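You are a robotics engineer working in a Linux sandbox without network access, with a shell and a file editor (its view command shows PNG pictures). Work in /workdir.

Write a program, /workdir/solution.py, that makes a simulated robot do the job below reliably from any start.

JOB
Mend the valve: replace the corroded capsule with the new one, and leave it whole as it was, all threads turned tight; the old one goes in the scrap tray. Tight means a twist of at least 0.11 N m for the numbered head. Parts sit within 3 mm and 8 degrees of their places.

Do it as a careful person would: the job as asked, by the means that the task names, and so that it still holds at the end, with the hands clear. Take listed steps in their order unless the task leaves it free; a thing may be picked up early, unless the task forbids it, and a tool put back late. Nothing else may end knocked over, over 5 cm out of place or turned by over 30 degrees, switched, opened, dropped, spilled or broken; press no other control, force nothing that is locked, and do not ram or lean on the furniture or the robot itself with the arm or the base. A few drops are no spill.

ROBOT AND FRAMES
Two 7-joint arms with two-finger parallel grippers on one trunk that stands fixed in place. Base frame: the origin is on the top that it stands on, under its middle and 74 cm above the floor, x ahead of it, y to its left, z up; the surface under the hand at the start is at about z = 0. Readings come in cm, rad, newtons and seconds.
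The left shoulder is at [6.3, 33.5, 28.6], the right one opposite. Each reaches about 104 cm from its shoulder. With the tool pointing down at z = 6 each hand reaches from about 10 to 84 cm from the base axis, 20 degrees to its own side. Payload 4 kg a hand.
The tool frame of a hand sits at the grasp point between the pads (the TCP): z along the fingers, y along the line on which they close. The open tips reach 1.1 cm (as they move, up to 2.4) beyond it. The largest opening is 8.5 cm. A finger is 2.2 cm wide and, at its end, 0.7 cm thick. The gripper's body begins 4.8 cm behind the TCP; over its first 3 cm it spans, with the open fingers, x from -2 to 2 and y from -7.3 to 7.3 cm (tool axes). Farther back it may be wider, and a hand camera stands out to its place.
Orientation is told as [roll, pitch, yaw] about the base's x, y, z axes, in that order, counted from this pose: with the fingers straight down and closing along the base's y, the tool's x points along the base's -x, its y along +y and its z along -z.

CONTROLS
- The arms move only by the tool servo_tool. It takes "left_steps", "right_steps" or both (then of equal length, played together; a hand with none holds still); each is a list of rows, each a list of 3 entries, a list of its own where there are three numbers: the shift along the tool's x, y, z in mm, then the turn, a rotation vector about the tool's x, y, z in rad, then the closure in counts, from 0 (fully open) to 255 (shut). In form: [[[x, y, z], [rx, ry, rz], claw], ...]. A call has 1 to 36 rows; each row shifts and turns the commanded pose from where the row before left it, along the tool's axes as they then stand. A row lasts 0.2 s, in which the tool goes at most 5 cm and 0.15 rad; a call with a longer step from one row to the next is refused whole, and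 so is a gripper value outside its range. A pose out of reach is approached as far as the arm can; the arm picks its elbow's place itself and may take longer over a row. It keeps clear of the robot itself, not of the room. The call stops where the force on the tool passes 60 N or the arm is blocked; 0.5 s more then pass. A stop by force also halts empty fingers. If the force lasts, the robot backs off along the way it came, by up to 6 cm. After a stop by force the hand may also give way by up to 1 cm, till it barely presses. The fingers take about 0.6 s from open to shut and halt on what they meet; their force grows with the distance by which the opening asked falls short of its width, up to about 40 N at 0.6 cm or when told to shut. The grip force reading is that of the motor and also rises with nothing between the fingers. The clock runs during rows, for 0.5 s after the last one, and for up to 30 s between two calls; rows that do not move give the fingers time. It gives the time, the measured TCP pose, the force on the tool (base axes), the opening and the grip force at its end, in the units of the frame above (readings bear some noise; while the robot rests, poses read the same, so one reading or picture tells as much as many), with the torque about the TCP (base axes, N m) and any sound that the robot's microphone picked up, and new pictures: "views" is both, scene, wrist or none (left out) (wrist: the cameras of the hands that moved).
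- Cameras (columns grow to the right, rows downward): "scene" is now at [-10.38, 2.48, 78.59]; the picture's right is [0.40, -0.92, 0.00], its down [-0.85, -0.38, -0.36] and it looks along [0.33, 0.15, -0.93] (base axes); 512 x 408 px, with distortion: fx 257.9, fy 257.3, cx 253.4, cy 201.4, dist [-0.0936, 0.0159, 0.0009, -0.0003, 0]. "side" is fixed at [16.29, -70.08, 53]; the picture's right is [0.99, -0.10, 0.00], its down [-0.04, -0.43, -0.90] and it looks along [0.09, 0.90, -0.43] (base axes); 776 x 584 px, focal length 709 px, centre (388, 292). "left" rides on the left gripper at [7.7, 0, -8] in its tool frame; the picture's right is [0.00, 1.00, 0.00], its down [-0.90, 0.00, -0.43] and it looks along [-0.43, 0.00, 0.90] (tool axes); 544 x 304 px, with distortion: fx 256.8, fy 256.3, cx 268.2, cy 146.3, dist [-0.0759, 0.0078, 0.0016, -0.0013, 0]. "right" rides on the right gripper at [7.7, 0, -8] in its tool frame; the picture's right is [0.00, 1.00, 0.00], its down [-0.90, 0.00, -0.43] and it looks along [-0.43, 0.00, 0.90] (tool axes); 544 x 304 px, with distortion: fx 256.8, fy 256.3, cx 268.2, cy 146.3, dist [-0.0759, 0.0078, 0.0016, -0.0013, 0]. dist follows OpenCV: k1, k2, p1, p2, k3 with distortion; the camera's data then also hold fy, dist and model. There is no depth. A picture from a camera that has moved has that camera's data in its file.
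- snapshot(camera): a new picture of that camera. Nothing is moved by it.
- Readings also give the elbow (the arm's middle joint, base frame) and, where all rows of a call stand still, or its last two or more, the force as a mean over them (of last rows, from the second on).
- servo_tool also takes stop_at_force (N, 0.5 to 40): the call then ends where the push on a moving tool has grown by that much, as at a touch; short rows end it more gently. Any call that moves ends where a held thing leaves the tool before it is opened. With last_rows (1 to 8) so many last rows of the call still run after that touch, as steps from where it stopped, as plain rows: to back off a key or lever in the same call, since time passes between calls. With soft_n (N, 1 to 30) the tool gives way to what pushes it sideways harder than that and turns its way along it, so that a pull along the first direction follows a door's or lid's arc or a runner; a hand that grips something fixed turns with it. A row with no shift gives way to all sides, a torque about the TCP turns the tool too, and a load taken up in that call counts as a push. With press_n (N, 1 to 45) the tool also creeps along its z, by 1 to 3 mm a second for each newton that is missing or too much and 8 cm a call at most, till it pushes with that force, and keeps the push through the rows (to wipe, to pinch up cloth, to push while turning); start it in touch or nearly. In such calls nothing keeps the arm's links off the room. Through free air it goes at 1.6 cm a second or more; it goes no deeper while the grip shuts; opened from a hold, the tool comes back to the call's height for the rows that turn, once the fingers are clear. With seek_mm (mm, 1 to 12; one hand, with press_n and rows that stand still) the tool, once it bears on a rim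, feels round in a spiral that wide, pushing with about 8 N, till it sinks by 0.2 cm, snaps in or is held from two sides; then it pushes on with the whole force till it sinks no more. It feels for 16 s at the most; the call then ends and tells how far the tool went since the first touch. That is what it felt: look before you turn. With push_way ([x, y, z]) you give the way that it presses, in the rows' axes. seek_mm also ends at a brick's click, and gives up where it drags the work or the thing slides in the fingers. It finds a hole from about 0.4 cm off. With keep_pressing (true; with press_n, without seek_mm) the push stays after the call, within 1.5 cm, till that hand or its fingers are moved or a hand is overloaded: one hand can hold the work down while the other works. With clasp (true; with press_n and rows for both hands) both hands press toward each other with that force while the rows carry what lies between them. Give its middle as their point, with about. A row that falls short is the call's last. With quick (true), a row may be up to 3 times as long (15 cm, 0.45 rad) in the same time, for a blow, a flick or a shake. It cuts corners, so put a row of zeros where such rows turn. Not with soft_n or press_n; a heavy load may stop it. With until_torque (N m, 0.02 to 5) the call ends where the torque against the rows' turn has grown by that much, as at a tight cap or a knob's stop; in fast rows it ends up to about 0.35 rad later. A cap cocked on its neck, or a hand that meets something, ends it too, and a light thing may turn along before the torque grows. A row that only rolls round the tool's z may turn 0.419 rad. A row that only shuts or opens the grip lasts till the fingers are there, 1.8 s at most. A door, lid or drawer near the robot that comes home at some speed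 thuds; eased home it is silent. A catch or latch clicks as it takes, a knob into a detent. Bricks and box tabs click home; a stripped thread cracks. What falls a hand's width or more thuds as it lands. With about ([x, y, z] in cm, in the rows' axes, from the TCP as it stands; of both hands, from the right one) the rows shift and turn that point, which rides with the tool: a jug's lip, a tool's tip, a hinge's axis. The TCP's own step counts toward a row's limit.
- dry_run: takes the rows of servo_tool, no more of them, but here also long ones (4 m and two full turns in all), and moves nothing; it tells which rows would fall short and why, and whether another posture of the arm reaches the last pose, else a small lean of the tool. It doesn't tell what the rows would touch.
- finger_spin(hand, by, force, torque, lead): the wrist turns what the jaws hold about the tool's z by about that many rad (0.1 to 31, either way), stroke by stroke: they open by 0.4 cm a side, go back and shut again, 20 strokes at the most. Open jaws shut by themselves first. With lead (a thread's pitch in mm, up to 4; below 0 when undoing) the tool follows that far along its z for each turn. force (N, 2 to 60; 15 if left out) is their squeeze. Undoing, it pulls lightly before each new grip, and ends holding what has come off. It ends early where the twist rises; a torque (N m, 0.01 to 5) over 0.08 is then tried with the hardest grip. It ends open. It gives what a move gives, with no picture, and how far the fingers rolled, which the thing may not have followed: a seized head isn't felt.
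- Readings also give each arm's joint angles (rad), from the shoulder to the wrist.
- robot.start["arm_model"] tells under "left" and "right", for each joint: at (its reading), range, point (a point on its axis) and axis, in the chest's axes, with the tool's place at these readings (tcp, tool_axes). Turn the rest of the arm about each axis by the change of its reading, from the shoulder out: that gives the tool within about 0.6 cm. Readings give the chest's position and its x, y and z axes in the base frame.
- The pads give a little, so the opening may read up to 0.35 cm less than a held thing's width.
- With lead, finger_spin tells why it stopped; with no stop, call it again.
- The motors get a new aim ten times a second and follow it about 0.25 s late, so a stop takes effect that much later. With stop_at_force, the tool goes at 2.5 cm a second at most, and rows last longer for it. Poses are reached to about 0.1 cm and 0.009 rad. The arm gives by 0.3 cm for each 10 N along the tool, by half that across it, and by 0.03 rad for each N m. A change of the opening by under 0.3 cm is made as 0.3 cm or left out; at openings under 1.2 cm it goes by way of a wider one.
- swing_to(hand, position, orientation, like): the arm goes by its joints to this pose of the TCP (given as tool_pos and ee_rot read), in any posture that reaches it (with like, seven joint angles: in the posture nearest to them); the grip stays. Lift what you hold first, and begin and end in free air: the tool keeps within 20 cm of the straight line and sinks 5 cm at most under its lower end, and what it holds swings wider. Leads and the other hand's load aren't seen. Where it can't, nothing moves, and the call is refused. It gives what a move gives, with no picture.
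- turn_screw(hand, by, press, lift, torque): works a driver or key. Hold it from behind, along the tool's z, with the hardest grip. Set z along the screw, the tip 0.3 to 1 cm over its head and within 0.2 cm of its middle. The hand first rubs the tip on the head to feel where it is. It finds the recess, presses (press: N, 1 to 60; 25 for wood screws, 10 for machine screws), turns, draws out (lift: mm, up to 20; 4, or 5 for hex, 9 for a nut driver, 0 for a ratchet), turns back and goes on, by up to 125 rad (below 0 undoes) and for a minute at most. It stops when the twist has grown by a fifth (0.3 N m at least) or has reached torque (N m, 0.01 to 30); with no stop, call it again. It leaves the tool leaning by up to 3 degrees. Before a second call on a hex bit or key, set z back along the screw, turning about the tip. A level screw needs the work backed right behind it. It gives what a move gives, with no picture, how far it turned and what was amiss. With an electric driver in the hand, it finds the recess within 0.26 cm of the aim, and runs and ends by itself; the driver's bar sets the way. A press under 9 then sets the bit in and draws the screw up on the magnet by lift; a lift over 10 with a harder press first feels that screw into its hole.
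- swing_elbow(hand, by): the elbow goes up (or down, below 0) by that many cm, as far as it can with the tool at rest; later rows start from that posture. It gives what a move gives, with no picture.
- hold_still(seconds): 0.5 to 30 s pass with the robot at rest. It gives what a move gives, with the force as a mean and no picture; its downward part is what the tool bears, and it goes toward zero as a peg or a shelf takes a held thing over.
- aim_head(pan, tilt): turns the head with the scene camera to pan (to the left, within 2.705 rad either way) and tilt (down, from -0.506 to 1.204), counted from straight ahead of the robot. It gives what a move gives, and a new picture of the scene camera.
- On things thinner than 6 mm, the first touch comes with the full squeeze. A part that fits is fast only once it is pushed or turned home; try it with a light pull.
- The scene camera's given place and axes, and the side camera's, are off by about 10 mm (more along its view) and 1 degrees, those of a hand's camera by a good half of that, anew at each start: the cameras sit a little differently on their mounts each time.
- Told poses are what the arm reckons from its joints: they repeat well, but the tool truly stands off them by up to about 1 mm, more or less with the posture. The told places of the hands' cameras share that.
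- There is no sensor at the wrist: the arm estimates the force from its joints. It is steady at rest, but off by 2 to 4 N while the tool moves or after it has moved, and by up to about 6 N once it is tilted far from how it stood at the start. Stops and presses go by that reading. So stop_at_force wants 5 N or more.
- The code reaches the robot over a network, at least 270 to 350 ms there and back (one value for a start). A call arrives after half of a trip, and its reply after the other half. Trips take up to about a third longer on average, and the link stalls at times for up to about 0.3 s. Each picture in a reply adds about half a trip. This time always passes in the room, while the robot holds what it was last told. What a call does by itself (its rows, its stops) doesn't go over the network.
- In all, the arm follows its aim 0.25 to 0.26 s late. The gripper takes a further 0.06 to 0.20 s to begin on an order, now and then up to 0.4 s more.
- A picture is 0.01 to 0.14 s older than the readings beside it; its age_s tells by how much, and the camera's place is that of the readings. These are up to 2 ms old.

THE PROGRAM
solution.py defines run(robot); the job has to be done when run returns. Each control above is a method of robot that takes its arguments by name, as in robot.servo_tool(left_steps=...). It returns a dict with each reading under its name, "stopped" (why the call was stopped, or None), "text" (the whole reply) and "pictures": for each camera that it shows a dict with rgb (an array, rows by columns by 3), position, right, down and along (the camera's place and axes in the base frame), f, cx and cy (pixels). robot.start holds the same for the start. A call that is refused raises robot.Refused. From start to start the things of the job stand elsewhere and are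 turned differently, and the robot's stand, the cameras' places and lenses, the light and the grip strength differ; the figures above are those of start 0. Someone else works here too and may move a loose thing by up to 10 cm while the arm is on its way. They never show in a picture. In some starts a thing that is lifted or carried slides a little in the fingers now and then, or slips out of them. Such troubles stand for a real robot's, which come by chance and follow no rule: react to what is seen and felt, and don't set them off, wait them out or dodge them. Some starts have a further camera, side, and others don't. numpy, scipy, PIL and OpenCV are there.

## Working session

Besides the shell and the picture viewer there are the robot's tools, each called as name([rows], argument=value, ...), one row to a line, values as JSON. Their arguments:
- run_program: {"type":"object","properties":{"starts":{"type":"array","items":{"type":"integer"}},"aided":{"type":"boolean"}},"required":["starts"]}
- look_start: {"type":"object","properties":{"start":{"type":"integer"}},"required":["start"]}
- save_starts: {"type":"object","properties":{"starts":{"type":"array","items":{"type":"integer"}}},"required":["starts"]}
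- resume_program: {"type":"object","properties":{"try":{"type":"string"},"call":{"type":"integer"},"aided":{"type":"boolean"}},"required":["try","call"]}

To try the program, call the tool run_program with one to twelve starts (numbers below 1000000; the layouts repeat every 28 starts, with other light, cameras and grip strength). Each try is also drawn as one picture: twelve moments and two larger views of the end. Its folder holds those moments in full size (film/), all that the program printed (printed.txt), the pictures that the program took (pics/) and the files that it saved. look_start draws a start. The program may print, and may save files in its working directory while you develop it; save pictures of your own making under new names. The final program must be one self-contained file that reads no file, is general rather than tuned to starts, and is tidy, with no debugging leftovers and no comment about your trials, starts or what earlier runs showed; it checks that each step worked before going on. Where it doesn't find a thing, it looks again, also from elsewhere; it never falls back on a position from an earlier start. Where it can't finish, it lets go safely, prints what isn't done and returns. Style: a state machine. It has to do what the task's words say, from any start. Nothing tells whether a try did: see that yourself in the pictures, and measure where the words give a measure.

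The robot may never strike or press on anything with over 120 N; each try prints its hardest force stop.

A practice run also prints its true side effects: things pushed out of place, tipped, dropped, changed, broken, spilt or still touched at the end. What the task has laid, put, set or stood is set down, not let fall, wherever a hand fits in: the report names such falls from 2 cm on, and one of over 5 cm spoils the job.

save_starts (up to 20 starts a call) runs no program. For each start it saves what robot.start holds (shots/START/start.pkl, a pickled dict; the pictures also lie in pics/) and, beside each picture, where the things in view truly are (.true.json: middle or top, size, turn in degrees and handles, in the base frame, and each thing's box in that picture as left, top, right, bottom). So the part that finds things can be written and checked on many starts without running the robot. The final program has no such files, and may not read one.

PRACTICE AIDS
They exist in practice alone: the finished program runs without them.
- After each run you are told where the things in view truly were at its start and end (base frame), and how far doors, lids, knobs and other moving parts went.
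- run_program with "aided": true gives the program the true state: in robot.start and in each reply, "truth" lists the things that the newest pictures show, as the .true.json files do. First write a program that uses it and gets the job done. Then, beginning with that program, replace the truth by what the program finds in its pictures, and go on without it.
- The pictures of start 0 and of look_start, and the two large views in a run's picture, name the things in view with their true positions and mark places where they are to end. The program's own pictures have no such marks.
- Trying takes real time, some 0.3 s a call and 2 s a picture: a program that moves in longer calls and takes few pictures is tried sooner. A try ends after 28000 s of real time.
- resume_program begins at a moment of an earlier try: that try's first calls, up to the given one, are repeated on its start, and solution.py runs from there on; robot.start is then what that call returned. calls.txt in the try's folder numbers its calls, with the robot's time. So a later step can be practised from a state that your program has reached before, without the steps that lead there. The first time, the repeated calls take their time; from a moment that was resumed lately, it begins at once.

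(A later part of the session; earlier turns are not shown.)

run_program(starts=[0,20,21], aided=true)

```text
start 0: the program ran to its end; ended at 456 s after 221 calls; force stops 0; side effects: none; picture: runs/025_start0/film.png
truly, at the start (base frame, cm): capsule middle [31.3, 9.0, 1.6], turned -56.0 degrees; numbered head middle [23.0, 9.0, 10.9], turned -90.0 degrees; tamper guard middle [23.0, 9.0, 10.8], turned -90.0 degrees; scrap top [18.2, -3.4, 0.4], turned -100.0 degrees; leaflet middle [56.0, -2.5, 13.3], turned -77.0 degrees; black lead plug middle [29.6, 41.4, 0.7], turned 180.0 degrees; white lead middle [24.6, 37.0, 0.3]; white lead plug middle [24.8, 48.5, 0.7], turned 0.0 degrees; white lead plug middle [24.8, 25.6, 0.7], turned -180.0 degrees; scrap tray middle [18.2, -3.4, 1.1], turned -100.0 degrees; grey lead plug middle [24.8, 57.3, 0.7], turned 180.0 degrees; yellow lead plug middle [20.0, 29.7, 0.7], turned 180.0 degrees
truly, at the end (base frame, cm): capsule middle [31.3, 9.0, 1.6], turned -56.0 degrees; numbered head middle [23.0, 9.0, 10.9], turned -90.0 degrees; tamper guard middle [23.0, 9.0, 10.9], turned -79.0 degrees; scrap top [18.2, -3.4, 0.4], turned -100.0 degrees; grey lead plug middle [24.8, 57.3, 0.7], turned 180.0 degrees; white lead plug middle [24.8, 48.5, 0.7], turned 0.0 degrees; black lead plug middle [29.6, 41.4, 0.7], turned 180.0 degrees
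Stopped: step TAKE keeps failing. Not done: put the corroded capsule in the scrap tray; fit the new capsule; fit the pressure cup; fit the numbered head; fit the tamper guard.
surv take reco:tam take reco:tam take reco:tam take reco:tam take reco:tam take reco:tam take reco:tam take reco:tam take reco:tam take reco:tam take reco:tam take reco:tam take reco:tam take reco:tam take reco:tam

start 20: the program ran to its end; ended at 776 s after 317 calls; force stops 0; side effects: none; picture: runs/025_start20/film.png
truly, at the start (base frame, cm): capsule middle [21.6, 11.6, 1.6], turned -174.0 degrees; numbered head middle [23.0, 4.0, 10.9], turned -90.0 degrees; tamper guard middle [23.0, 4.0, 10.8], turned -90.0 degrees; scrap top [18.4, -5.0, 0.4], turned 62.0 degrees; leaflet middle [52.4, -4.8, 13.3], turned -89.0 degrees; black lead plug middle [29.6, 36.4, 0.7], turned -180.0 degrees; white lead middle [24.6, 32.0, 0.3]; white lead plug middle [24.8, 43.5, 0.7], turned 0.0 degrees; white lead plug middle [24.8, 20.6, 0.7], turned -180.0 degrees; scrap tray middle [18.4, -5.0, 1.1], turned 62.0 degrees; yellow lead plug middle [20.0, 24.7, 0.7], turned -180.0 degrees; grey lead plug middle [24.8, 52.3, 0.7], turned -180.0 degrees
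truly, at the end (base frame, cm): capsule middle [23.0, 4.1, 10.4], turned -168.0 degrees; numbered head middle [23.0, 4.0, 10.9], turned -92.0 degrees; tamper guard middle [23.0, 4.0, 10.8], turned -173.0 degrees; corroded capsule middle [18.3, -5.1, 2.0], turned -168.0 degrees; scrap top [18.4, -5.0, 0.4], turned 62.0 degrees; grey lead plug middle [24.8, 52.3, 0.7], turned -180.0 degrees; white lead plug middle [24.8, 43.5, 0.7], turned 0.0 degrees
The valve is mended, and the corroded capsule is in the scrap tray.
surv take park take unsc park take park take scra find:new pick fit find:pre pick fit find:num pick fit scre find:tam pick reco:tam find:tam find:tam pick park find:tam pick fit snap find:cor insp

start 21: the program ran to its end; ended at 578 s after 256 calls; force stops 0; side effects: none; picture: runs/025_start21/film.png
truly, at the start (base frame, cm): capsule middle [31.9, 5.4, 1.6], turned -48.0 degrees; numbered head middle [23.0, -11.0, 10.9], turned -90.0 degrees; tamper guard middle [23.0, -11.0, 10.8], turned -90.0 degrees; scrap top [37.9, -14.6, 0.4], turned 148.0 degrees; leaflet middle [59.1, -9.8, 13.3], turned -99.0 degrees; scrap tray middle [37.9, -14.6, 1.1], turned 148.0 degrees; white lead plug middle [24.8, 5.6, 0.7], turned -180.0 degrees
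truly, at the end (base frame, cm): capsule middle [31.9, 5.4, 1.6], turned -48.0 degrees; pressure cup middle [14.0, -21.0, 0.9], turned 23.0 degrees; numbered head middle [8.0, -13.1, 2.1], turned 111.0 degrees; tamper guard middle [22.9, -26.0, 3.0], turned -95.0 degrees; corroded capsule middle [17.9, 1.0, 1.6], turned -91.0 degrees; scrap top [37.9, -14.6, 0.4], turned 148.0 degrees
Stopped: step SCRAP keeps failing. Not done: put the corroded capsule in the scrap tray; fit the new capsule; fit the pressure cup; fit the numbered head; fit the tamper guard.
surv take park take unsc park take park take scra scra park find:cor pick scra scra scra park find:cor pick scra scra scra park find:cor pick scra scra scra park find:cor pick scra scra scra park find:cor pick scra park
```

```bash
cd /workdir && head -40 runs/025_start0/log.txt | cut -c1-200; echo; echo ---- 20; grep -n "" runs/025_start20/log.txt | sed -n '/SCREW/,$p' | cut -c1-190
```

```text
      T 0 capsule [31.3, 9.0, 1.6] -56.0 0
      T 0 numbered head [23.0, 9.0, 10.9] -90.0 0
      T 0 tamper guard [23.0, 9.0, 10.8] -90.0 0
      T 0 scrap tray [18.2, -3.4, 1.1] -100.0 0
== 0 SURVEY  left 0.0
   cal left [ 0.06  0.22 -0.38  0.   -0.   -0.  ] [22.98  8.98  0.  ] [-0.02 -0.02]
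   cal right [ 0.23 -0.17  0.14  0.01  0.    0.01] [22.97  9.01  0.  ] [-0.03  0.01]
   sight new capsule 30 [31.24  8.99  1.6   0.    0.    1.  ] err [-0.06 -0.01  0.  ]
== 40 CHOOSE  right 116.7
== 40 TAKE tamper guard right 116.7
      T 45 tamper guard [22.9, 8.9, 13.3] -90.0 0
   # 45 r 135.3 [22.89, 9.0, 14.93] [0.002, 0.0, -1.145] F [0.7, 0.0, -0.6] Mz -0.09 w 5.55  ['heard: pop']
      T 46 tamper guard [22.9, 9.0, 20.5] -90.0 0
      T 47 tamper guard [22.9, 9.0, 20.4] -90.0 0
   held [-0.    0.    1.55] [ 0.  0. -1.] err [-0.01  0.03 -0.12]
   on_valve tamper guard True
== 47 RECOVER tamper guard right 136.7
      T 48 tamper guard [23.0, 9.0, 10.9] -96.0 0
   # 48 r 138.6 [22.88, 9.03, 22.0] [0.0, 0.0, -1.145] F [0.8, 0.8, -0.9] Mz -0.15 w 7.14  ['heard: thud']
   release [22.93  9.   17.52] twist -0.02 wrist 0.8
   on_valve tamper guard True
== 52 TAKE tamper guard right 143.9
      T 57 tamper guard [22.9, 9.0, 13.5] -96.0 0
      T 58 tamper guard [22.9, 9.0, 20.6] -96.0 0
      T 59 tamper guard [23.0, 9.0, 20.6] -96.0 0
   held [0.02 0.   1.42] [-0.  0. -1.] err [ 0.02 -0.04 -0.05]
   on_valve tamper guard True
== 59 RECOVER tamper guard right 159.0
      T 60 tamper guard [23.0, 9.0, 10.9] -101.0 0
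   # 60 r 160.9 [22.95, 9.0, 22.03] [0.0, 0.0, -1.145] F [0.8, 0.8, -0.1] Mz -0.08 w 7.07  ['heard: thud']
   release [22.95  9.   17.65] twist -0.01 wrist 0.8
   on_valve tamper guard True
== 64 TAKE tamper guard right 166.3
      T 68 tamper guard [22.9, 9.0, 10.9] -102.0 0
      T 69 tamper guard [23.0, 9.0, 13.4] -102.0 0
      T 70 tamper guard [23.0, 9.0, 20.6] -102.0 0
      T 71 tamper guard [22.9, 9.0, 20.5] -102.0 0
   held [-0.02 -0.    1.43] [ 0.  0. -1.] err [-0.04  0.07 -0.17]
   on_valve tamper guard True
== 71 RECOVER tamper guard right 180.6

---- 20
29:== 59 UNSCREW numbered head right 170.8
30:      T 60 numbered head [23.0, 4.0, 11.1] 71.0 0
31:      T 61 numbered head [23.0, 4.0, 11.1] 70.0 0
32:   # 61 r 178.5 [22.88, 4.08, 12.4] [-0.003, 0.003, -0.588] F [-1.6, 1.0, 2.7] Mz 0.18 w 4.56 stopped in row 6 (right hand): TOUCH 
33:   release [22.91  4.06  8.94] twist 0.06 wrist 1.4
34:      T 65 numbered head [23.0, 4.0, 11.2] -129.0 0
35:   # 66 r 195.6 [22.91, 4.08, 12.45] [0.0, 0.003, -0.586] F [-2.5, 1.6, 0.6] Mz 0.15 w 4.68 stopped in row 6 (right hand): TOUCH 
36:   release [22.92  4.07  9.05] twist 0.08 wrist 1.4
37:      T 70 numbered head [23.0, 4.0, 11.3] 31.0 0
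38:   # 71 r 212.4 [22.94, 4.05, 12.62] [0.0, 0.002, -0.583] F [-1.6, -1.0, 0.8] Mz 0.03 w 4.68 stopped in row 6 (right hand): TOUCH 
39:   release [22.94  4.05  9.19] twist -0.08 wrist 1.4
40:      T 75 numbered head [23.0, 4.0, 11.5] -168.0 0
41:   # 76 r 229.1 [22.93, 4.04, 12.7] [0.007, -0.002, -0.585] F [-2.3, 1.3, 0.9] Mz 0.07 w 4.51 stopped in row 5 (right hand): TOUCH 
42:   release [22.91  4.07  9.34] twist -0.02 wrist 1.4
43:      T 80 numbered head [23.0, 4.0, 11.6] -7.0 0
44:   # 81 r 245.6 [22.91, 4.03, 12.84] [0.007, -0.002, -0.578] F [-2.1, -0.7, -0.4] Mz 0.14 w 4.68 stopped in row 5 (right hand): TOUCH 
45:      T 82 numbered head [23.0, 4.0, 11.6] -8.0 0
46:   release [22.88  4.06  9.49] twist 0.12 wrist 1.4
47:      T 85 numbered head [23.0, 4.0, 11.7] 153.0 0
48:   # 86 r 262.5 [22.89, 4.06, 13.02] [0.003, 0.0, -0.583] F [-1.6, -0.8, 0.8] Mz 0.05 w 4.68 stopped in row 6 (right hand): TOUCH 
49:   release [22.9   4.06  9.61] twist 0.05 wrist 1.4
50:      T 90 numbered head [23.0, 4.0, 11.9] -47.0 0
51:      T 91 numbered head [23.1, 4.0, 12.3] -47.0 0
52:      T 92 numbered head [23.0, 4.0, 14.8] -47.0 0
53:      T 93 numbered head [23.1, 4.0, 20.8] -47.0 0
54:      T 94 pressure cup [23.0, 4.0, 11.6] -90.0 0
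55:      T 94 numbered head [23.1, 4.0, 20.7] -47.0 0
56:   held [-0.  -0.   1.3] [-0.  0. -1.] err [ 0.11  0.01 -0.06]
57:   on_valve numbered head False
58:== 94 PARK numbered head right 284.1
59:   plan -1.0 [ 29.   -11.99   3.4    1.2   -0.     2.94] call 95
60:      T 96 numbered head [29.0, -12.0, 20.7] -81.0 0
61:   held [-0.   -0.    1.26] [-0.  0. -1.] err [ 0.05  0.03 -0.05]
62:      T 98 numbered head [29.0, -12.1, 2.7] -81.0 0
63:      T 98 yellow slip ring [21.1, -23.7, -27.4] -90.0 0
64:      T 98 hose branch [24.6, -32.9, -25.6] -90.0 0
65:      T 98 orange sink seal [11.6, -23.7, -27.3] -90.0 0
66:      T 99 numbered head [29.1, -12.1, 2.1] -81.0 0
67:   # 99 r 298.3 [29.05, -12.03, 3.4] [-0.002, 0.0, -1.182] F [-0.7, 0.8, 3.0] Mz 0.09 w 4.56 stopped in row 4 (right hand): TOUCH 
68:   release [ 29.05 -12.03   0.04] twist 0.0 wrist 1.2
69:   sight numbered head 4 [ 29.14 -12.08   2.1    0.     0.     1.  ] err [0.04 0.02 0.  ]
70:== 102 CHOOSE numbered head right 302.2
71:== 102 TAKE pressure cup right 302.2
72:      T 109 pressure cup [23.0, 4.1, 20.3] -90.0 1
73:      T 109 corroded capsule [23.0, 4.0, 10.4] -90.0 0
74:   held [ 0.05 -0.    1.73] [-0. -0. -1.] err [ 0.04  0.   -0.1 ]
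75:   on_valve pressure cup False
76:== 109 PARK pressure cup right 318.7
77:   plan -1.0 [30.98 -5.05  2.58  0.4  -0.    1.12] call 110
78:      T 111 pressure cup [31.1, -5.0, 20.2] -130.0 1
79:      T 112 pressure cup [31.0, -5.0, 20.2] -130.0 1
80:   held [ 0.05 -0.    1.73] [-0. -0. -1.] err [ 0.02  0.01 -0.1 ]
81:      T 113 pressure cup [31.1, -5.1, 2.6] -130.0 1
82:      T 114 pressure cup [31.0, -5.1, 1.6] -130.0 1
83:      T 115 pressure cup [31.1, -5.0, 0.9] -130.0 1
84:   # 115 r 334.4 [31.01, -5.02, 2.67] [0.0, 0.002, -1.881] F [-1.2, -0.3, 2.6] Mz 0.18 w 2.83 stopped in row 5 (right hand): TOUCH 
85:      T 116 pressure cup [31.1, -5.0, 0.9] -130.0 0
86:   release [31.03 -4.96  0.09] twist 0.0 wrist 0.4
87:   sight pressure cup 4 [31.13 -5.05  0.85  0.    0.    1.  ] err [ 0.03 -0.05 -0.05]
88:== 118 CHOOSE pressure cup right 338.4
89:== 118 TAKE corroded capsule right 338.4
90:      T 123 corroded capsule [23.0, 4.0, 12.9] -90.0 0
91:      T 124 corroded capsule [23.0, 4.0, 19.5] -90.0 0
92:   held [ 0.01 -0.    2.48] [-0. -0. -1.] err [ 0.03 -0.01 -0.03]
93:   on_valve corroded capsule False
94:== 125 SCRAP corroded capsule right 354.3
95:   plan -1.0 [18.18 -5.11  4.48 -0.8  -0.01  1.06] call 126
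96:      T 127 corroded capsule [18.3, -5.1, 19.5] -166.0 0
97:   held [0.01 0.   2.54] [-0. -0. -1.] err [-0.09 -0.04  0.07]
98:      T 129 corroded capsule [18.2, -5.1, 2.9] -166.0 0
99:      T 130 corroded capsule [18.3, -5.1, 2.0] -168.0 0
100:   # 130 r 369.9 [18.17, -5.1, 4.57] [-0.003, -0.003, -2.765] F [1.0, 0.7, 2.1] Mz 0.18 w 1.96 stopped in row 5 (right hand): TOUCH 
101:   release [18.17 -5.09  0.43] twist -0.01 wrist -0.8
102:   sight corroded capsule 4 [18.12 -5.11  2.    0.    0.    1.  ] err [-0.18 -0.01  0.  ]
103:== 133 CHOOSE corroded capsule right 373.7
104:== 133 FIND new capsule right 373.7
105:   sight new capsule 13 [21.6  11.58  1.6   0.    0.    1.  ] err [ 0.   -0.02  0.  ]
106:== 135 PICK new capsule right 378.9
107:   plan 0.0 [21.6  11.58  4.16  0.6   0.    0.56] call 136
108:   sight new capsule 4 [21.55 11.58  1.6   0.    0.    1.  ] err [-0.05 -0.02  0.  ]
109:   held [-0.03 -0.    2.45] [-0. -0. -1.] err [-0.04 -0.06  0.  ]
110:      T 145 capsule [21.7, 11.6, 3.6] -174.0 0
111:      T 146 capsule [21.6, 11.6, 19.6] -174.0 0
112:== 146 FIT new capsule right 401.6
113:      T 147 capsule [23.0, 4.1, 13.9] -168.0 0
114:      T 148 capsule [23.0, 4.1, 14.0] -168.0 0
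115:   held [-0.03  0.    2.54] [-0.  0. -1.] err [-0.09 -0.12  0.15]
116:      T 149 capsule [23.0, 4.0, 12.2] -168.0 0
117:      T 150 capsule [23.0, 4.1, 10.4] -168.0 0
118:   # 150 r 408.8 [23.0, 4.0, 12.83] [-0.002, 0.0, -1.192] F [-1.0, 0.1, 2.6] Mz 0.13 w 1.96 stopped in row 11 (right hand): TOUCH 
119:   release [23.01  3.97  8.69] twist -0.02 wrist 0.8
120:   on_valve new capsule True
121:== 154 CHOOSE new capsule right 413.3
122:== 154 FIND pressure cup right 413.3
123:   sight pressure cup 13 [31.12 -5.03  0.85  0.    0.    1.  ] err [ 0.02 -0.03 -0.05]
124:== 156 PICK pressure cup right 416.0
125:   plan 0.0 [31.12 -5.03  2.61  0.4   0.    0.99] call 157
126:   sight pressure cup 4 [31.09 -5.    0.85  0.    0.    1.  ] err [-0.01 -0.   -0.05]
127:      T 164 pressure cup [31.2, -5.0, 0.9] -130.0 0
128:   held [-0.08  0.    1.76] [ 0.  0. -1.] err [-0.08 -0.1   0.05]
129:      T 166 pressure cup [31.1, -5.0, 2.9] -130.0 0
130:      T 167 pressure cup [31.1, -5.1, 20.3] -130.0 0
131:== 167 FIT pressure cup right 439.9
132:      T 168 pressure cup [23.0, 4.1, 15.0] -90.0 0
133:   held [-0.08  0.    1.71] [ 0.  0. -1.] err [-0.02 -0.03 -0.03]
134:      T 170 pressure cup [23.0, 4.1, 13.2] -90.0 0
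135:      T 171 pressure cup [23.0, 4.1, 11.6] -90.0 0
136:   # 171 r 447.7 [22.94, 4.18, 13.31] [-0.002, -0.002, -1.19] F [-1.2, 1.3, 2.9] Mz 0.12 w 2.83 stopped in row 9 (right hand): TOUCH 
137:   release [22.97  4.1  10.75] twist 0.0 wrist 0.8
138:   on_valve pressure cup True
139:== 175 CHOOSE pressure cup right 452.3
140:== 175 FIND numbered head right 452.3
141:   sight numbered head 13 [ 29.09 -12.1    2.1    0.     0.     1.  ] err [-0.01 -0.    0.  ]
142:== 177 PICK numbered head right 455.5
143:   plan 0.0 [ 29.09 -12.1    3.38   1.2    0.     2.83] call 178
144:   sight numbered head 4 [ 29.08 -12.05   2.1    0.     0.     1.  ] err [-0.02  0.05  0.  ]
145:      T 185 numbered head [29.1, -12.1, 2.1] -82.0 0
146:   held [-0.05  0.    1.17] [ 0.  0. -1.] err [ 0.03 -0.    0.  ]
147:      T 187 numbered head [29.1, -12.1, 4.1] -82.0 0
148:      T 188 numbered head [29.1, -12.1, 20.8] -82.0 0
149:== 188 FIT numbered head right 479.4
150:      T 189 numbered head [23.0, 4.1, 16.7] -91.0 0
151:      T 190 numbered head [23.0, 4.0, 16.6] -91.0 0
152:   held [-0.05 -0.    1.14] [ 0.  0. -1.] err [ 0.07 -0.01 -0.07]
153:      T 191 numbered head [23.0, 4.0, 14.9] -91.0 0
154:      T 192 numbered head [23.0, 4.0, 11.8] -91.0 0
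155:   # 192 r 488.4 [22.93, 4.05, 13.0] [-0.004, 0.0, -1.358] F [-0.6, 0.8, 2.6] Mz 0.14 w 4.56 stopped in row 15 (right hand): TOUCH 
156:      T 193 numbered head [23.0, 4.0, 11.8] -149.0 0
157:   # 194 r 492.7 [22.94, 4.06, 12.96] [0.004, -0.002, -2.358] F [-0.1, 0.2, -0.6] Mz 0.3 w 4.56 stopped in row 4 (right hand): TOUCH 
158:   release [22.91  4.02  9.72] twist 0.09 wrist -0.37
159:== 195 SCREW numbered head right 494.0
160:      T 198 numbered head [23.0, 4.0, 11.7] 50.0 0
161:      T 200 numbered head [23.0, 4.0, 11.7] 51.0 0
162:   release [22.91  4.07  9.53] twist 0.01 wrist -1.4
163:      T 203 numbered head [23.0, 4.0, 11.5] -110.0 0
164:   release [22.9   4.06  9.37] twist 0.06 wrist -1.4
165:      T 208 numbered head [23.0, 4.0, 11.4] 90.0 0
166:   release [22.92  4.08  9.23] twist 0.05 wrist -1.4
167:      T 213 numbered head [23.0, 4.0, 11.3] -70.0 0
168:   release [22.92  4.04  9.11] twist 0.06 wrist -1.4
169:      T 218 numbered head [23.0, 4.0, 11.1] 129.0 0
170:   release [22.91  4.04  9.  ] twist -0.06 wrist -1.4
171:      T 223 numbered head [23.0, 4.0, 11.0] -31.0 0
172:   release [22.91  4.07  8.84] twist 0.05 wrist -1.4
173:      T 228 numbered head [23.0, 4.0, 10.9] -87.0 0
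174:   # 228 r 598.9 [22.96, 4.07, 11.98] [-0.003, 0.0, -1.915] F [-2.1, 0.1, 1.7] Mz 0.03 w 4.65 stopped in row 13 (right hand): the torque grew by the amount asked 
175:      T 229 numbered head [23.0, 4.0, 10.9] -92.0 0
176:   release [22.99  4.11  8.83] twist 0.37 wrist -0.13
177:   on_valve numbered head True
178:== 234 CHOOSE numbered head right 608.6
179:== 234 FIND tamper guard right 608.6
180:   sight tamper guard 13 [12.01 14.09  3.    0.    0.    1.  ] err [-0.09  0.09  0.  ]
181:== 236 PICK tamper guard right 611.5
182:   plan 0.0 [12.01 14.09  4.61  1.2   0.    2.84] call 237
183:   sight tamper guard 4 [11.99 14.07  3.    0.    0.    1.  ] err [-0.11  0.07  0.  ]
184:      T 243 tamper guard [9.6, 21.7, 3.0] -50.0 0
185:== 244 RECOVER tamper guard right 630.2
186:   on_valve tamper guard False
187:   on_valve tamper guard False
188:== 251 FIND tamper guard right 644.5
189:   sight tamper guard 13 [ 9.45 21.65  3.    0.    0.    1.  ] err [-0.15 -0.05  0.  ]
190:== 253 FIND tamper guard right 649.6
191:   # 254 r 651.7 [13.94, 19.58, 22.03] [0.0, -0.003, -0.915] F [0.9, 0.9, 1.4] Mz 0.26 w 7.11  ['right hand out of reach, approached as far as the arm can: row 3 (row 3: the arm would me
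192:   # 255 r 652.8 [13.94, 19.59, 22.04] [0.003, 0.0, -0.915] F [1.7, 1.2, 1.6] Mz 0.22 w 7.11  ['right hand out of reach, approached as far as the arm can: row 1 (row 1: the arm would mee
193:   sight tamper guard 13 [ 9.54 21.64  3.    0.    0.    1.  ] err [-0.06 -0.06  0.  ]
194:== 256 PICK tamper guard right 652.8
195:   plan 0.0 [10.24 20.87  3.81  0.81  0.55  3.35] call 260
196:   sight tamper guard 4 [ 9.5  21.67  3.    0.    0.    1.  ] err [-0.1  -0.03  0.  ]
197:      T 267 tamper guard [9.5, 21.6, 3.0] -49.0 0
198:   held [0.34 0.   1.06] [ 0.52 -0.   -0.85] err [-0.01  0.02 -0.01]
199:      T 269 tamper guard [9.6, 21.7, 5.1] -50.0 0
200:      T 270 tamper guard [9.6, 21.7, 21.1] -50.0 0
201:== 270 PARK tamper guard right 679.7
202:   plan -1.0 [12.23 14.64  3.72 -1.01  0.55  3.03] call 271
203:      T 272 tamper guard [13.0, 15.1, 21.4] -157.0 0
204:   held [ 0.26 -0.    1.19] [ 0.52 -0.   -0.85] err [-0.24 -0.06  0.1 ]
205:      T 274 tamper guard [13.1, 15.1, 4.1] -157.0 0
206:      T 275 tamper guard [13.1, 15.2, 3.0] -157.0 0
207:   # 275 r 696.5 [12.17, 14.73, 3.68] [0.004, 0.551, -2.702] F [-2.8, 1.9, 1.9] Mz 0.01 w 5.6 stopped in row 7 (right hand): TOUCH 
208:      T 276 tamper guard [13.1, 15.1, 3.0] -157.0 0
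209:   release [12.94 15.09 -0.19] twist 0.09 wrist -1.01
210:   sight tamper guard 4 [12.98 15.04  3.    0.    0.    1.  ] err [-0.12 -0.06  0.  ]
211:== 278 CHOOSE tamper guard right 700.3
212:== 278 FIND tamper guard right 700.3
213:   sight tamper guard 13 [13.02 15.15  3.    0.    0.    1.  ] err [-0.08  0.05  0.  ]
214:== 280 PICK tamper guard right 705.9
215:   plan 0.0 [13.02 15.15  4.61  0.8   0.    3.08] call 281
216:   sight tamper guard 4 [13.34 14.94  3.    0.    0.    1.  ] err [ 0.24 -0.16  0.  ]
217:      T 288 tamper guard [13.2, 15.2, 3.0] -157.0 1
218:   held [ 0.18 -0.    1.75] [ 0.  0. -1.] err [-0.05 -0.04 -0.  ]
219:      T 290 tamper guard [13.2, 15.2, 5.0] -157.0 1
220:      T 291 tamper guard [13.2, 15.2, 20.3] -157.0 1
221:== 291 FIT tamper guard right 729.2
222:      T 292 tamper guard [23.0, 4.2, 18.2] -173.0 1
223:      T 293 tamper guard [23.0, 4.2, 18.3] -172.0 1
224:   held [ 0.18 -0.    1.69] [ 0.  0. -1.] err [-0.1  -0.    0.05]
225:      T 294 tamper guard [22.9, 4.2, 16.4] -172.0 1
226:      T 295 tamper guard [23.0, 4.1, 10.9] -172.0 1
227:   # 295 r 739.5 [23.08, 3.81, 12.68] [0.0, 0.0, -1.189] F [-0.9, 0.6, 2.5] Mz 0.08 w 5.49 stopped in row 25 (right hand): TOUCH 
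228:      T 296 tamper guard [23.0, 4.0, 10.9] -173.0 0
229:   release [23.01  3.97  7.99] twist -0.05 wrist 0.8
230:== 296 SNAP tamper guard right 741.2
231:   # 299 r 746.8 [22.99, 4.1, 16.24] [-0.001, 0.0, -1.189] F [-1.1, 0.7, 2.6] Mz 0.14 w 0.0 stopped in row 9 (right hand): TOUCH 
232:      T 302 tamper guard [23.0, 4.1, 10.9] -173.0 0
233:      T 305 tamper guard [23.0, 4.1, 10.9] -173.0 1
234:      T 306 tamper guard [23.1, 4.1, 10.9] -173.0 2
235:      T 307 tamper guard [23.0, 4.0, 10.8] -173.0 0
236:   # 307 r 757.3 [23.02, 4.12, 16.08] [0.007, 0.0, -1.187] F [-1.8, -5.9, 33.1] Mz 0.18 w 0.0  ['heard: snap']
237:   on_valve tamper guard True
238:== 312 CHOOSE tamper guard right 764.2
239:== 312 FIND corroded capsule right 764.2
240:   sight corroded capsule 13 [18.27 -5.18  2.    0.    0.    1.  ] err [-0.03 -0.08  0.  ]
241:== 314 CHOOSE corroded capsule right 766.7
242:== 314 INSPECT corroded capsule right 766.7
243:   sight corroded capsule 4 [18.27 -5.19  2.    0.    0.    1.  ] err [-0.03 -0.09  0.  ]
244:END None 8.98
```

```bash
cd /workdir && grep -v "  T " runs/025_start21/log.txt | sed -n '/TAKE corroded/,$p' | head -24 | cut -c1-200; grep plan runs/025_start21/log.txt | head -4
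```

```text
== 119 TAKE corroded capsule left 326.8
   held [0.05 0.   2.55] [-0.  0. -1.] err [-0.04 -0.06 -0.03]
   on_valve corroded capsule False
== 126 SCRAP corroded capsule left 345.0
   plan -1.0 None call 126
== 127 SCRAP corroded capsule left 346.5
   plan -1.0 None call 127
== 128 PARK corroded capsule left 347.6
   plan -1.0 [18.02  1.04  4.15 -0.8  -0.    3.2 ] call 129
   held [ 0.05 -0.    2.62] [-0.  0. -1.] err [-0.14 -0.01  0.09]
   # 133 l 359.9 [18.1, 1.11, 4.17] [0.0, -0.004, 1.117] F [2.4, 0.3, 1.2] Mz 0.35 w 2.0 stopped in row 5 (left hand): TOUCH 
   release [18.08  1.07 -0.05] twist 0.0 wrist -0.8
   sight corroded capsule 4 [18.11  1.12  1.6   0.    0.    1.  ] err [0.11 0.12 0.  ]
== 136 CHOOSE corroded capsule left 363.5
== 136 FIND corroded capsule left 363.5
   sight corroded capsule 13 [18.11  1.11  1.6   0.    0.    1.  ] err [0.11 0.11 0.  ]
== 138 PICK corroded capsule left 365.4
   plan 0.0 [18.11  1.11  4.16 -0.8   0.    3.27] call 139
   sight corroded capsule 4 [18.11  1.11  1.6   0.    0.    1.  ] err [0.11 0.11 0.  ]
   held [0.06 0.   2.48] [-0.  0. -1.] err [-0.17 -0.01  0.  ]
== 149 SCRAP corroded capsule left 386.7
   plan -1.0 None call 149
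== 150 SCRAP corroded capsule left 387.7
   plan -1.0 None call 150
   plan -1.0 [ 23.02 -25.96   4.51  -0.8    0.     4.47] call 49
   plan -1.0 [  7.97 -12.99   3.35  -1.8   -0.     3.24] call 96
   plan -1.0 [ 14.01 -21.     2.61   1.4    0.     3.17] call 111
   plan -1.0 None call 126
```

```bash
cd /workdir && ls && ls dev && cat dev/mk.sh && cat dev/p1_vision.py
```

```text
dev
final.py
pics
runs
shots
solution.py
start0
v
a1.py
col.pkl
data.py
e1.py
e10.py
e2.py
e3.py
e4.py
e5.py
e6.py
e7.py
e8.py
e9.py
e_tol.py
hook.py
lib0.py
lib1.py
mk.sh
mont.py
mounts.json
mounts_true.json
p1_vision.py
p2_arm.py
p3_space.py
p4_job.py
replay.py
spy.py
t_cal.py
t_cal2.py
t_col.py
t_det.py
t_fing.py
t_hand.py
t_map.py
t_map2.py
t_old.py
t_old2.py
t_on.py
t_res.py
t_scene.py
t_true.py
t_wood.py
v0.py
#!/bin/sh
cd /workdir
cat dev/p1_vision.py dev/p2_arm.py dev/p3_space.py dev/p4_job.py > final.py
if [ "$1" = final ]; then cp final.py solution.py; else cat final.py dev/spy.py dev/hook.py $1 > solution.py; fi
python -c "import ast,sys; ast.parse(open('solution.py').read()); print(len(open('final.py').readlines()), 'lines')"
"""Replace the corroded capsule of the valve. Lengths are in cm and angles in rad, in the base frame."""
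import copy
from collections import Counter
from contextlib import suppress
from dataclasses import dataclass
from enum import Enum, auto

import cv2
import numpy as np
from scipy import ndimage
from scipy.optimize import least_squares
from scipy.spatial.transform import Rotation

AHEAD, LEFT, UP = np.eye(3)


@dataclass(frozen=True)
class Part:
    name: str
    radius: float
    height: float
    bevel: float    # chamfer round the top
    seat: float     # height of its foot when it is fitted to the valve
    rest: float     # height of its foot when it is only set on
    entry: float    # height below which its foot can meet the valve
    bare: float     # length above its foot that the fingers leave free
    tint: str


GUARD = Part("tamper guard", 2.8, 6.0, 0.2, 7.8, 8.1, 13.0, 2.6, "smoke")
HEAD = Part("numbered head", 2.35, 4.2, 0.25, 8.8, 9.7, 12.4, 1.2, "white")
CUP = Part("pressure cup", 1.4, 1.7, 0.05, 10.7, 10.7, 12.0, 0.2, "black")
OLD = Part("corroded capsule", 1.0, 3.2, 0.05, 8.8, 8.8, 10.2, 1.7, "green")
NEW = Part("new capsule", 1.0, 3.2, 0.05, 8.8, 8.8, 10.2, 1.7, "copper")
THREAD_LEAD = 0.3 / (2 * np.pi)
TRAY_SIDES, TRAY_RIM, TRAY_FLOOR = np.array([8.5, 11.0]), 2.2, 0.4


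@dataclass
class Pose:
    """Middle of a part, and its axis from foot to top."""
    centre: np.ndarray
    axis: np.ndarray

    @property
    def lying(self):
        return bool(abs(self.axis[2]) < 0.5)


# ---------------------------------------------------------------- geometry

def unit(v):
    return v / np.maximum(np.linalg.norm(v, axis=-1, keepdims=True), 1e-9)


def turn(vector):
    return Rotation.from_rotvec(vector).as_matrix()


def level(heading):
    return np.stack([np.cos(heading), np.sin(heading), np.zeros_like(heading)], -1)


def across(axis):
    """Two unit vectors square to the axis and to each other."""
    u = unit(np.cross(axis, [0.53, 0.81, 0.25]))
    return u, np.cross(axis, u)


def grid(*ranges):
    return np.stack(np.meshgrid(*ranges, indexing="ij"), -1).reshape(-1, len(ranges))


def drum(centre, radius, height, axis=UP):
    """Points round both ends of a cylinder."""
    u, v = across(axis)
    rim = radius * level(np.arange(24) * np.pi / 12) @ np.array([u, v, axis])
    return np.vstack([centre + rim + axis * height / 2, centre + rim - axis * height / 2])


def end_face(part, pose, end):
    """Points on the part's top (end 1) or on its foot (end -1)."""
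    return drum(pose.centre + end * pose.axis * part.height / 2, 0.5 * part.radius, 0, pose.axis)


def standing(part, spot, foot=0.0):
    return Pose(np.array([spot[0], spot[1], foot + part.height / 2]), UP)


def tip_length(width):
    """How far the finger tips reach beyond the TCP at this opening."""
    sine = 0.651 - (8.5 - width) / 11.43
    return 1.1 + 5.715 * (np.sqrt(1 - sine ** 2) - 0.759)


def ramp(x, zero, one):
    return np.clip((x - zero) / (one - zero), 0, 1).astype(np.float32)


# ---------------------------------------------------------------- pictures

class View:
    """A picture with its camera, its colours sorted into tints, and a mask of what is hidden."""

    def __init__(self, picture, mount=np.zeros(6)):
        self.picture = picture
        self.rgb = cv2.GaussianBlur(np.asarray(picture["rgb"], np.float32)[..., :3], (0, 0), 0.7)
        self.clear = np.ones(self.rgb.shape[:2], np.float32)
        self.focal = np.array([picture["f"], picture.get("fy", picture["f"])])
        self.remount(mount)
        self.tints = self.sort_colours()
        self.tints["ground"] = np.maximum(self.tints["wood"], self.tints["purple"])

    def remount(self, mount):
        """Correct the told camera by a shift and a turn in its own axes."""
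        told = self.picture
        axes = np.array([told["right"], told["down"], told["along"]], float)
        self.origin = np.array(told["position"], float) + mount[:3] @ axes
        self.axes = turn(mount[3:6]) @ axes

    def sort_colours(self):
        """Membership from 0 to 1 in each tint, judged against the colour of the wooden top."""
        log = np.log(self.rgb + 4)
        colour = np.stack([log[..., 0] - log[..., 1], log[..., 1] - log[..., 2], log[..., 1]])
        wooden = (abs(colour[0] - 0.28) < 0.2) & (abs(colour[1] - 0.6) < 0.38) & (self.rgb[..., 0] > 100)
        wood = np.median(colour[:, wooden], 1) if wooden.any() else np.array([0.25, 0.45, 5.0])
        red, yellow, light = colour - wood[:, None, None]
        rust = red + 0.15 * np.clip(light, -0.7, 1)
        pale = ramp(yellow, -0.14, -0.24) * ramp(yellow, -0.8, -0.65)
        white = pale * ramp(red, -0.04, -0.1) * ramp(red, -0.42, -0.34) * ramp(light, -0.55, -0.2)
        return {
            "wood": ramp(abs(rust), 0.11, 0.06) * ramp(yellow, -0.26, -0.16)
            * ramp(yellow + 0.6 * light, 0.45, 0.25) * ramp(light, -0.85, -0.6),
            "copper": ramp(rust, 0.11, 0.2) * ramp(yellow, -0.2, 0.0),
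            "purple": ramp(yellow, -0.6, -0.8) * ramp(red, -0.1, 0.05),
            "white": np.maximum(white, ndimage.binary_erosion(ndimage.binary_fill_holes(white > 0.4))),
            "black": ramp(light, -0.55, -0.95) * ramp(red, 0.34, 0.24) * ramp(yellow, -0.85, -0.7),
            "smoke": np.maximum(ramp(rust, -0.03, -0.08), ramp(light, -0.3, -0.55) * ramp(rust, 0.07, 0.02))
            * ramp(light, 0.25, 0.05) * ramp(light, -1.7, -1.3) * ramp(yellow, -0.8, -0.6),
            "green": ramp(cv2.GaussianBlur(red, (0, 0), 1.0), -0.15, -0.25) * ramp(yellow, -0.7, -0.5),
        }

    def project(self, points):
        local = (np.asarray(points, float) - self.origin) @ self.axes.T
        x, y = (np.clip(local[..., i] / np.maximum(local[..., 2], 1e-3), -2, 2) for i in (0, 1))
        k1, k2, p1, p2, k3 = self.picture.get("dist", np.zeros(5))
        r2 = x * x + y * y
        gain = 1 + r2 * (k1 + r2 * (k2 + r2 * k3))
        bent = np.stack([x * gain + 2 * p1 * x * y + p2 * (r2 + 2 * x * x),
                         y * gain + 2 * p2 * x * y + p1 * (r2 + 2 * y * y)], -1)
        return bent * self.focal + [self.picture["cx"], self.picture["cy"]]

    @staticmethod
    def sample(image, pixels):
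        """Values of the image at the pixels; zero outside it."""
        flat = pixels.reshape(-1, 2).astype(np.float32)
        padded = np.resize(flat, (len(flat) // 1024 + 1, 1024, 2))
        values = cv2.remap(image, padded, None, cv2.INTER_LINEAR)
        return values.reshape(-1, *image.shape[2:])[:len(flat)].reshape(pixels.shape[:-1] + image.shape[2:])

    def share(self, tint, points):
        """How much of the tint shows at the points in sight, and how many of them are in sight."""
        pixels = self.project(points)
        clear = self.sample(self.clear, pixels)
        return (self.sample(self.tints[tint], pixels) * clear).sum(-1) / np.maximum(clear.sum(-1), 1), clear.mean(-1)

    def without(self, things):
        """This view with convex things masked out, each given by the points that span it."""
        view = copy.copy(self)
        view.clear = self.clear.copy()
        for points in things:
            points = points[(points - self.origin) @ self.axes[2] > 0.3]
            if len(points) > 2:
                cv2.fillConvexPoly(view.clear, cv2.convexHull(np.round(self.project(points)).astype(np.int32)), 0)
        return view


def blob_scores(view, part, centres, axis):
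    """For each centre, how well the part's tint fills its silhouette and gives way to the ground round it."""
    u, v = across(unit(centres - view.origin))
    ways = level(np.arange(16) * np.pi / 8)
    ways = ways[:, :1] * u[:, None] + ways[:, 1:2] * v[:, None]
    along = (ways @ axis)[..., None]
    rim = np.sign(along) * axis * part.height / 2 + part.radius * unit(ways - along * axis)
    rim, ways = (np.concatenate([a, (a + np.roll(a, 1, 1)) / 2], 1) for a in (rim, ways))
    inside, seen = view.share(part.tint, centres[:, None] + np.concatenate([0.4 * rim[:, :16], 0.82 * rim], 1))
    outside, seen_round = view.share(part.tint, centres[:, None] + rim + (0.25 + 0.1 * part.radius) * ways)
    ground, _ = view.share("ground", centres[:, None] + rim + 0.9 * ways)
    return (inside - outside) * ramp(seen, 0.45, 0.7) * ramp(seen_round, 0.2, 0.4) * ramp(ground, 0.1, 0.4)


def best_blob(view, part, centres, axes):
    """The best of the given centres and axes, as (score, pose)."""
    blurred = cv2.blur(view.tints[part.tint] * view.clear, (5, 5))
    centres = centres[view.sample(blurred, view.project(centres)) > 0.3]
    best = 0.0, None
    for axis in axes if len(centres) else ():
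        scores = blob_scores(view, part, centres, axis)
        if scores.max() > best[0]:
            best = scores.max(), Pose(centres[scores.argmax()], axis)
    return best


def outline(part, pose, eye):
    """Points of the part's silhouette, relative to its middle, with their outward normals."""
    axis = pose.axis
    height = (eye - pose.centre) @ axis
    u = eye - pose.centre - height * axis
    grazing = np.arccos(min(1.0, part.radius / max(np.linalg.norm(u), 1e-6)))
    u = unit(u)
    frame = np.array([u, np.cross(axis, u), axis])
    angles = (np.arange(48) - 23.5) * np.pi / 24
    near = np.where((abs(angles) > grazing) == (height > 0), 1.0, -1.0)[:, None]
    radial = level(angles) @ frame
    sight = unit(pose.centre + part.radius * radial + near * axis * part.height / 2 - eye)
    normal = unit(np.cross(np.cross(axis, radial), sight))
    normal *= np.sign(np.sum(normal * (radial + near * axis), 1))[:, None]
    steep = (np.sum(normal * radial, 1) > normal @ axis)[:, None]
    inset = (near > 0) * part.bevel * np.where(steep, axis, radial)
    points = [part.radius * radial + near * axis * part.height / 2 - inset]
    normals = [normal]
    for side in level(np.array([-grazing, grazing])) @ frame if grazing > 0.3 else ():
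        steps = np.linspace(-0.4, 0.4, 8)[:, None]
        points.append(part.radius * side + steps * part.height * axis)
        normals.append(np.tile(side, (8, 1)))
    return np.vstack(points), np.vstack(normals)


def find_edges(view, tint, points, normals, reach):
    """The edge of a tinted thing near each outline point: pixels, outward directions and weights."""
    pixels = view.project(points)
    sight = unit(points - view.origin)
    tangent = unit(view.project(points + 0.01 * np.cross(sight, normals)) - pixels)
    outward = tangent[:, ::-1] * [1, -1]
    outward *= np.sign(np.sum(outward * (view.project(points + 0.01 * normals) - pixels), 1))[:, None]
    steps = np.arange(-reach - 2, reach + 2.1, 0.25)
    lines = pixels[:, None] + steps[:, None] * outward[:, None]
    colour, member, clear = (view.sample(a, lines) for a in (view.rgb, view.tints[tint], view.clear))
    slope = np.linalg.norm(colour[:, 10:-6] - colour[:, 6:-10], axis=-1)
    steps = steps[8:-8]
    belief = (slope * (0.1 + member[:, :-16]) * (1.1 - member[:, 16:]) * clear[:, :-16] * clear[:, 16:]
              * np.exp(-0.5 * (steps / reach) ** 2))
    mass = slope ** 3 * np.exp(-0.5 * (steps - steps[belief.argmax(1), None]) ** 2) + 1e-9
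    offset = (mass * steps).sum(1) / mass.sum(1)
    return pixels + offset[:, None] * outward, outward, np.minimum(belief.max(1) / 10, 1)


def edge_errors(view, points, edges):
    pixels, outward, _ = edges
    return np.sum((view.project(points) - pixels) * outward, 1)


def softened(errors, weights):
    """Residuals for least squares in which a stray edge counts little."""
    return 0.5 * np.sign(errors) * np.sqrt(weights * np.log1p((errors / 0.7) ** 2))


def fit_pose(view, part, pose, shifts, turns=()):
    """Move the pose onto the edges in the picture. Each of the shifts and turns is one freedom,
    as long as its likely error. Returns the share of the outline that fits, and the pose."""
    ways = np.zeros((len(shifts) + len(turns), 6))
    ways[:len(shifts), :3] = shifts
    ways[len(shifts):, 3:] = np.reshape(turns, (-1, 3))

    def moved(x):
        step = x @ ways
        return pose.centre + step[:3], turn(step[3:])

    x = np.zeros(len(ways))
    pixel = np.linalg.norm(pose.centre - view.origin) / view.focal[0]
    for reach in (max(3.0, 0.35 / pixel), max(2.0, 0.15 / pixel), 2.0):
        centre, spin = moved(x)
        points, normals = outline(part, Pose(centre, spin @ pose.axis), view.origin)
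        edges = find_edges(view, part.tint, centre + points, normals, reach)
        body = points @ spin

        def errors(x):
            centre, spin = moved(x)
            return edge_errors(view, centre + body @ spin.T, edges)

        x = least_squares(lambda x: np.r_[softened(errors(x) * 2 / reach, edges[2]), x], x, ftol=1e-4).x
    centre, spin = moved(x)
    seen = view.sample(view.clear, edges[0]).sum()
    return np.sum(edges[2] * (abs(errors(x)) < 1.2)) / max(seen, 20), Pose(centre, spin @ pose.axis)


def find_guard(view, around, radius, step):
    """The fitted guard within a radius of a spot, as (score, pose)."""
    span = np.arange(-radius, radius, step)
    middle = standing(GUARD, around, GUARD.seat).centre
    return best_blob(view, GUARD, middle + grid(span, span, [-1.0, 0.0, 1.0]), [UP])


def find_tray(view):
    """The purple tray with its long side as the axis, or None unless it shows whole."""
    xs, ys = np.arange(-15, 60, 0.25), np.arange(-55, 55, 0.25)
    cells = grid(xs, ys, [1.6])
    purple = view.sample(view.tints["purple"] * view.clear, view.project(cells)) > 0.5
    labels, count = ndimage.label(purple.reshape(len(xs), -1))
    for label in np.flatnonzero(np.bincount(labels.ravel())[1:] > 600) + 1:
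        middle, sides, angle = cv2.minAreaRect(cells[labels.ravel() == label, :2].astype(np.float32))
        if np.allclose(sorted(sides), TRAY_SIDES, atol=1.2):
            return Pose(np.r_[middle, 0.0], level(np.radians(angle + 90 * (sides[1] > sides[0]))))
    return None


def calibrate(views, around):
    """The camera's mount error and the valve's axis, from views of the fitted guard.
    Returns them with the typical misfit in pixels."""
    guess = np.r_[np.zeros(6), around[:2], 0.0]
    doubt = np.array([0.6] * 3 + [0.01] * 3 + [5, 5, 0.5])
    poses = [find_guard(view, around, 3.0, 0.25)[1] for view in views]
    pairs = [(view, fit_pose(view, GUARD, pose, np.eye(3))[1]) for view, pose in zip(views, poses) if pose]
    x = guess
    for _ in range(3):
        sights = []
        for view, pose in pairs:
            points, normals = outline(GUARD, pose, view.origin)
            upper = points[:, 2] > -GUARD.height * 0.45
            edges = find_edges(view, GUARD.tint, pose.centre + points[upper], normals[upper], 2.0)
            sights.append((view, points[upper], edges))

        def errors(x):
            for view, points, edges in sights:
                view.remount(x[:6])
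                yield edge_errors(view, standing(GUARD, x[6:8], GUARD.seat).centre + points, edges) - x[8]

        weights = np.concatenate([edges[2] for _, _, edges in sights])
        x = least_squares(lambda x: np.r_[softened(np.concatenate(list(errors(x))), weights), (x - guess) / doubt],
                          x, x_scale=doubt).x
        misfit = np.median(abs(np.concatenate(list(errors(x)))))
        pairs = [(view, standing(GUARD, x[6:8], GUARD.seat)) for view, _ in pairs]
    return x[:6], np.r_[x[6:8], 0.0], misfit
```

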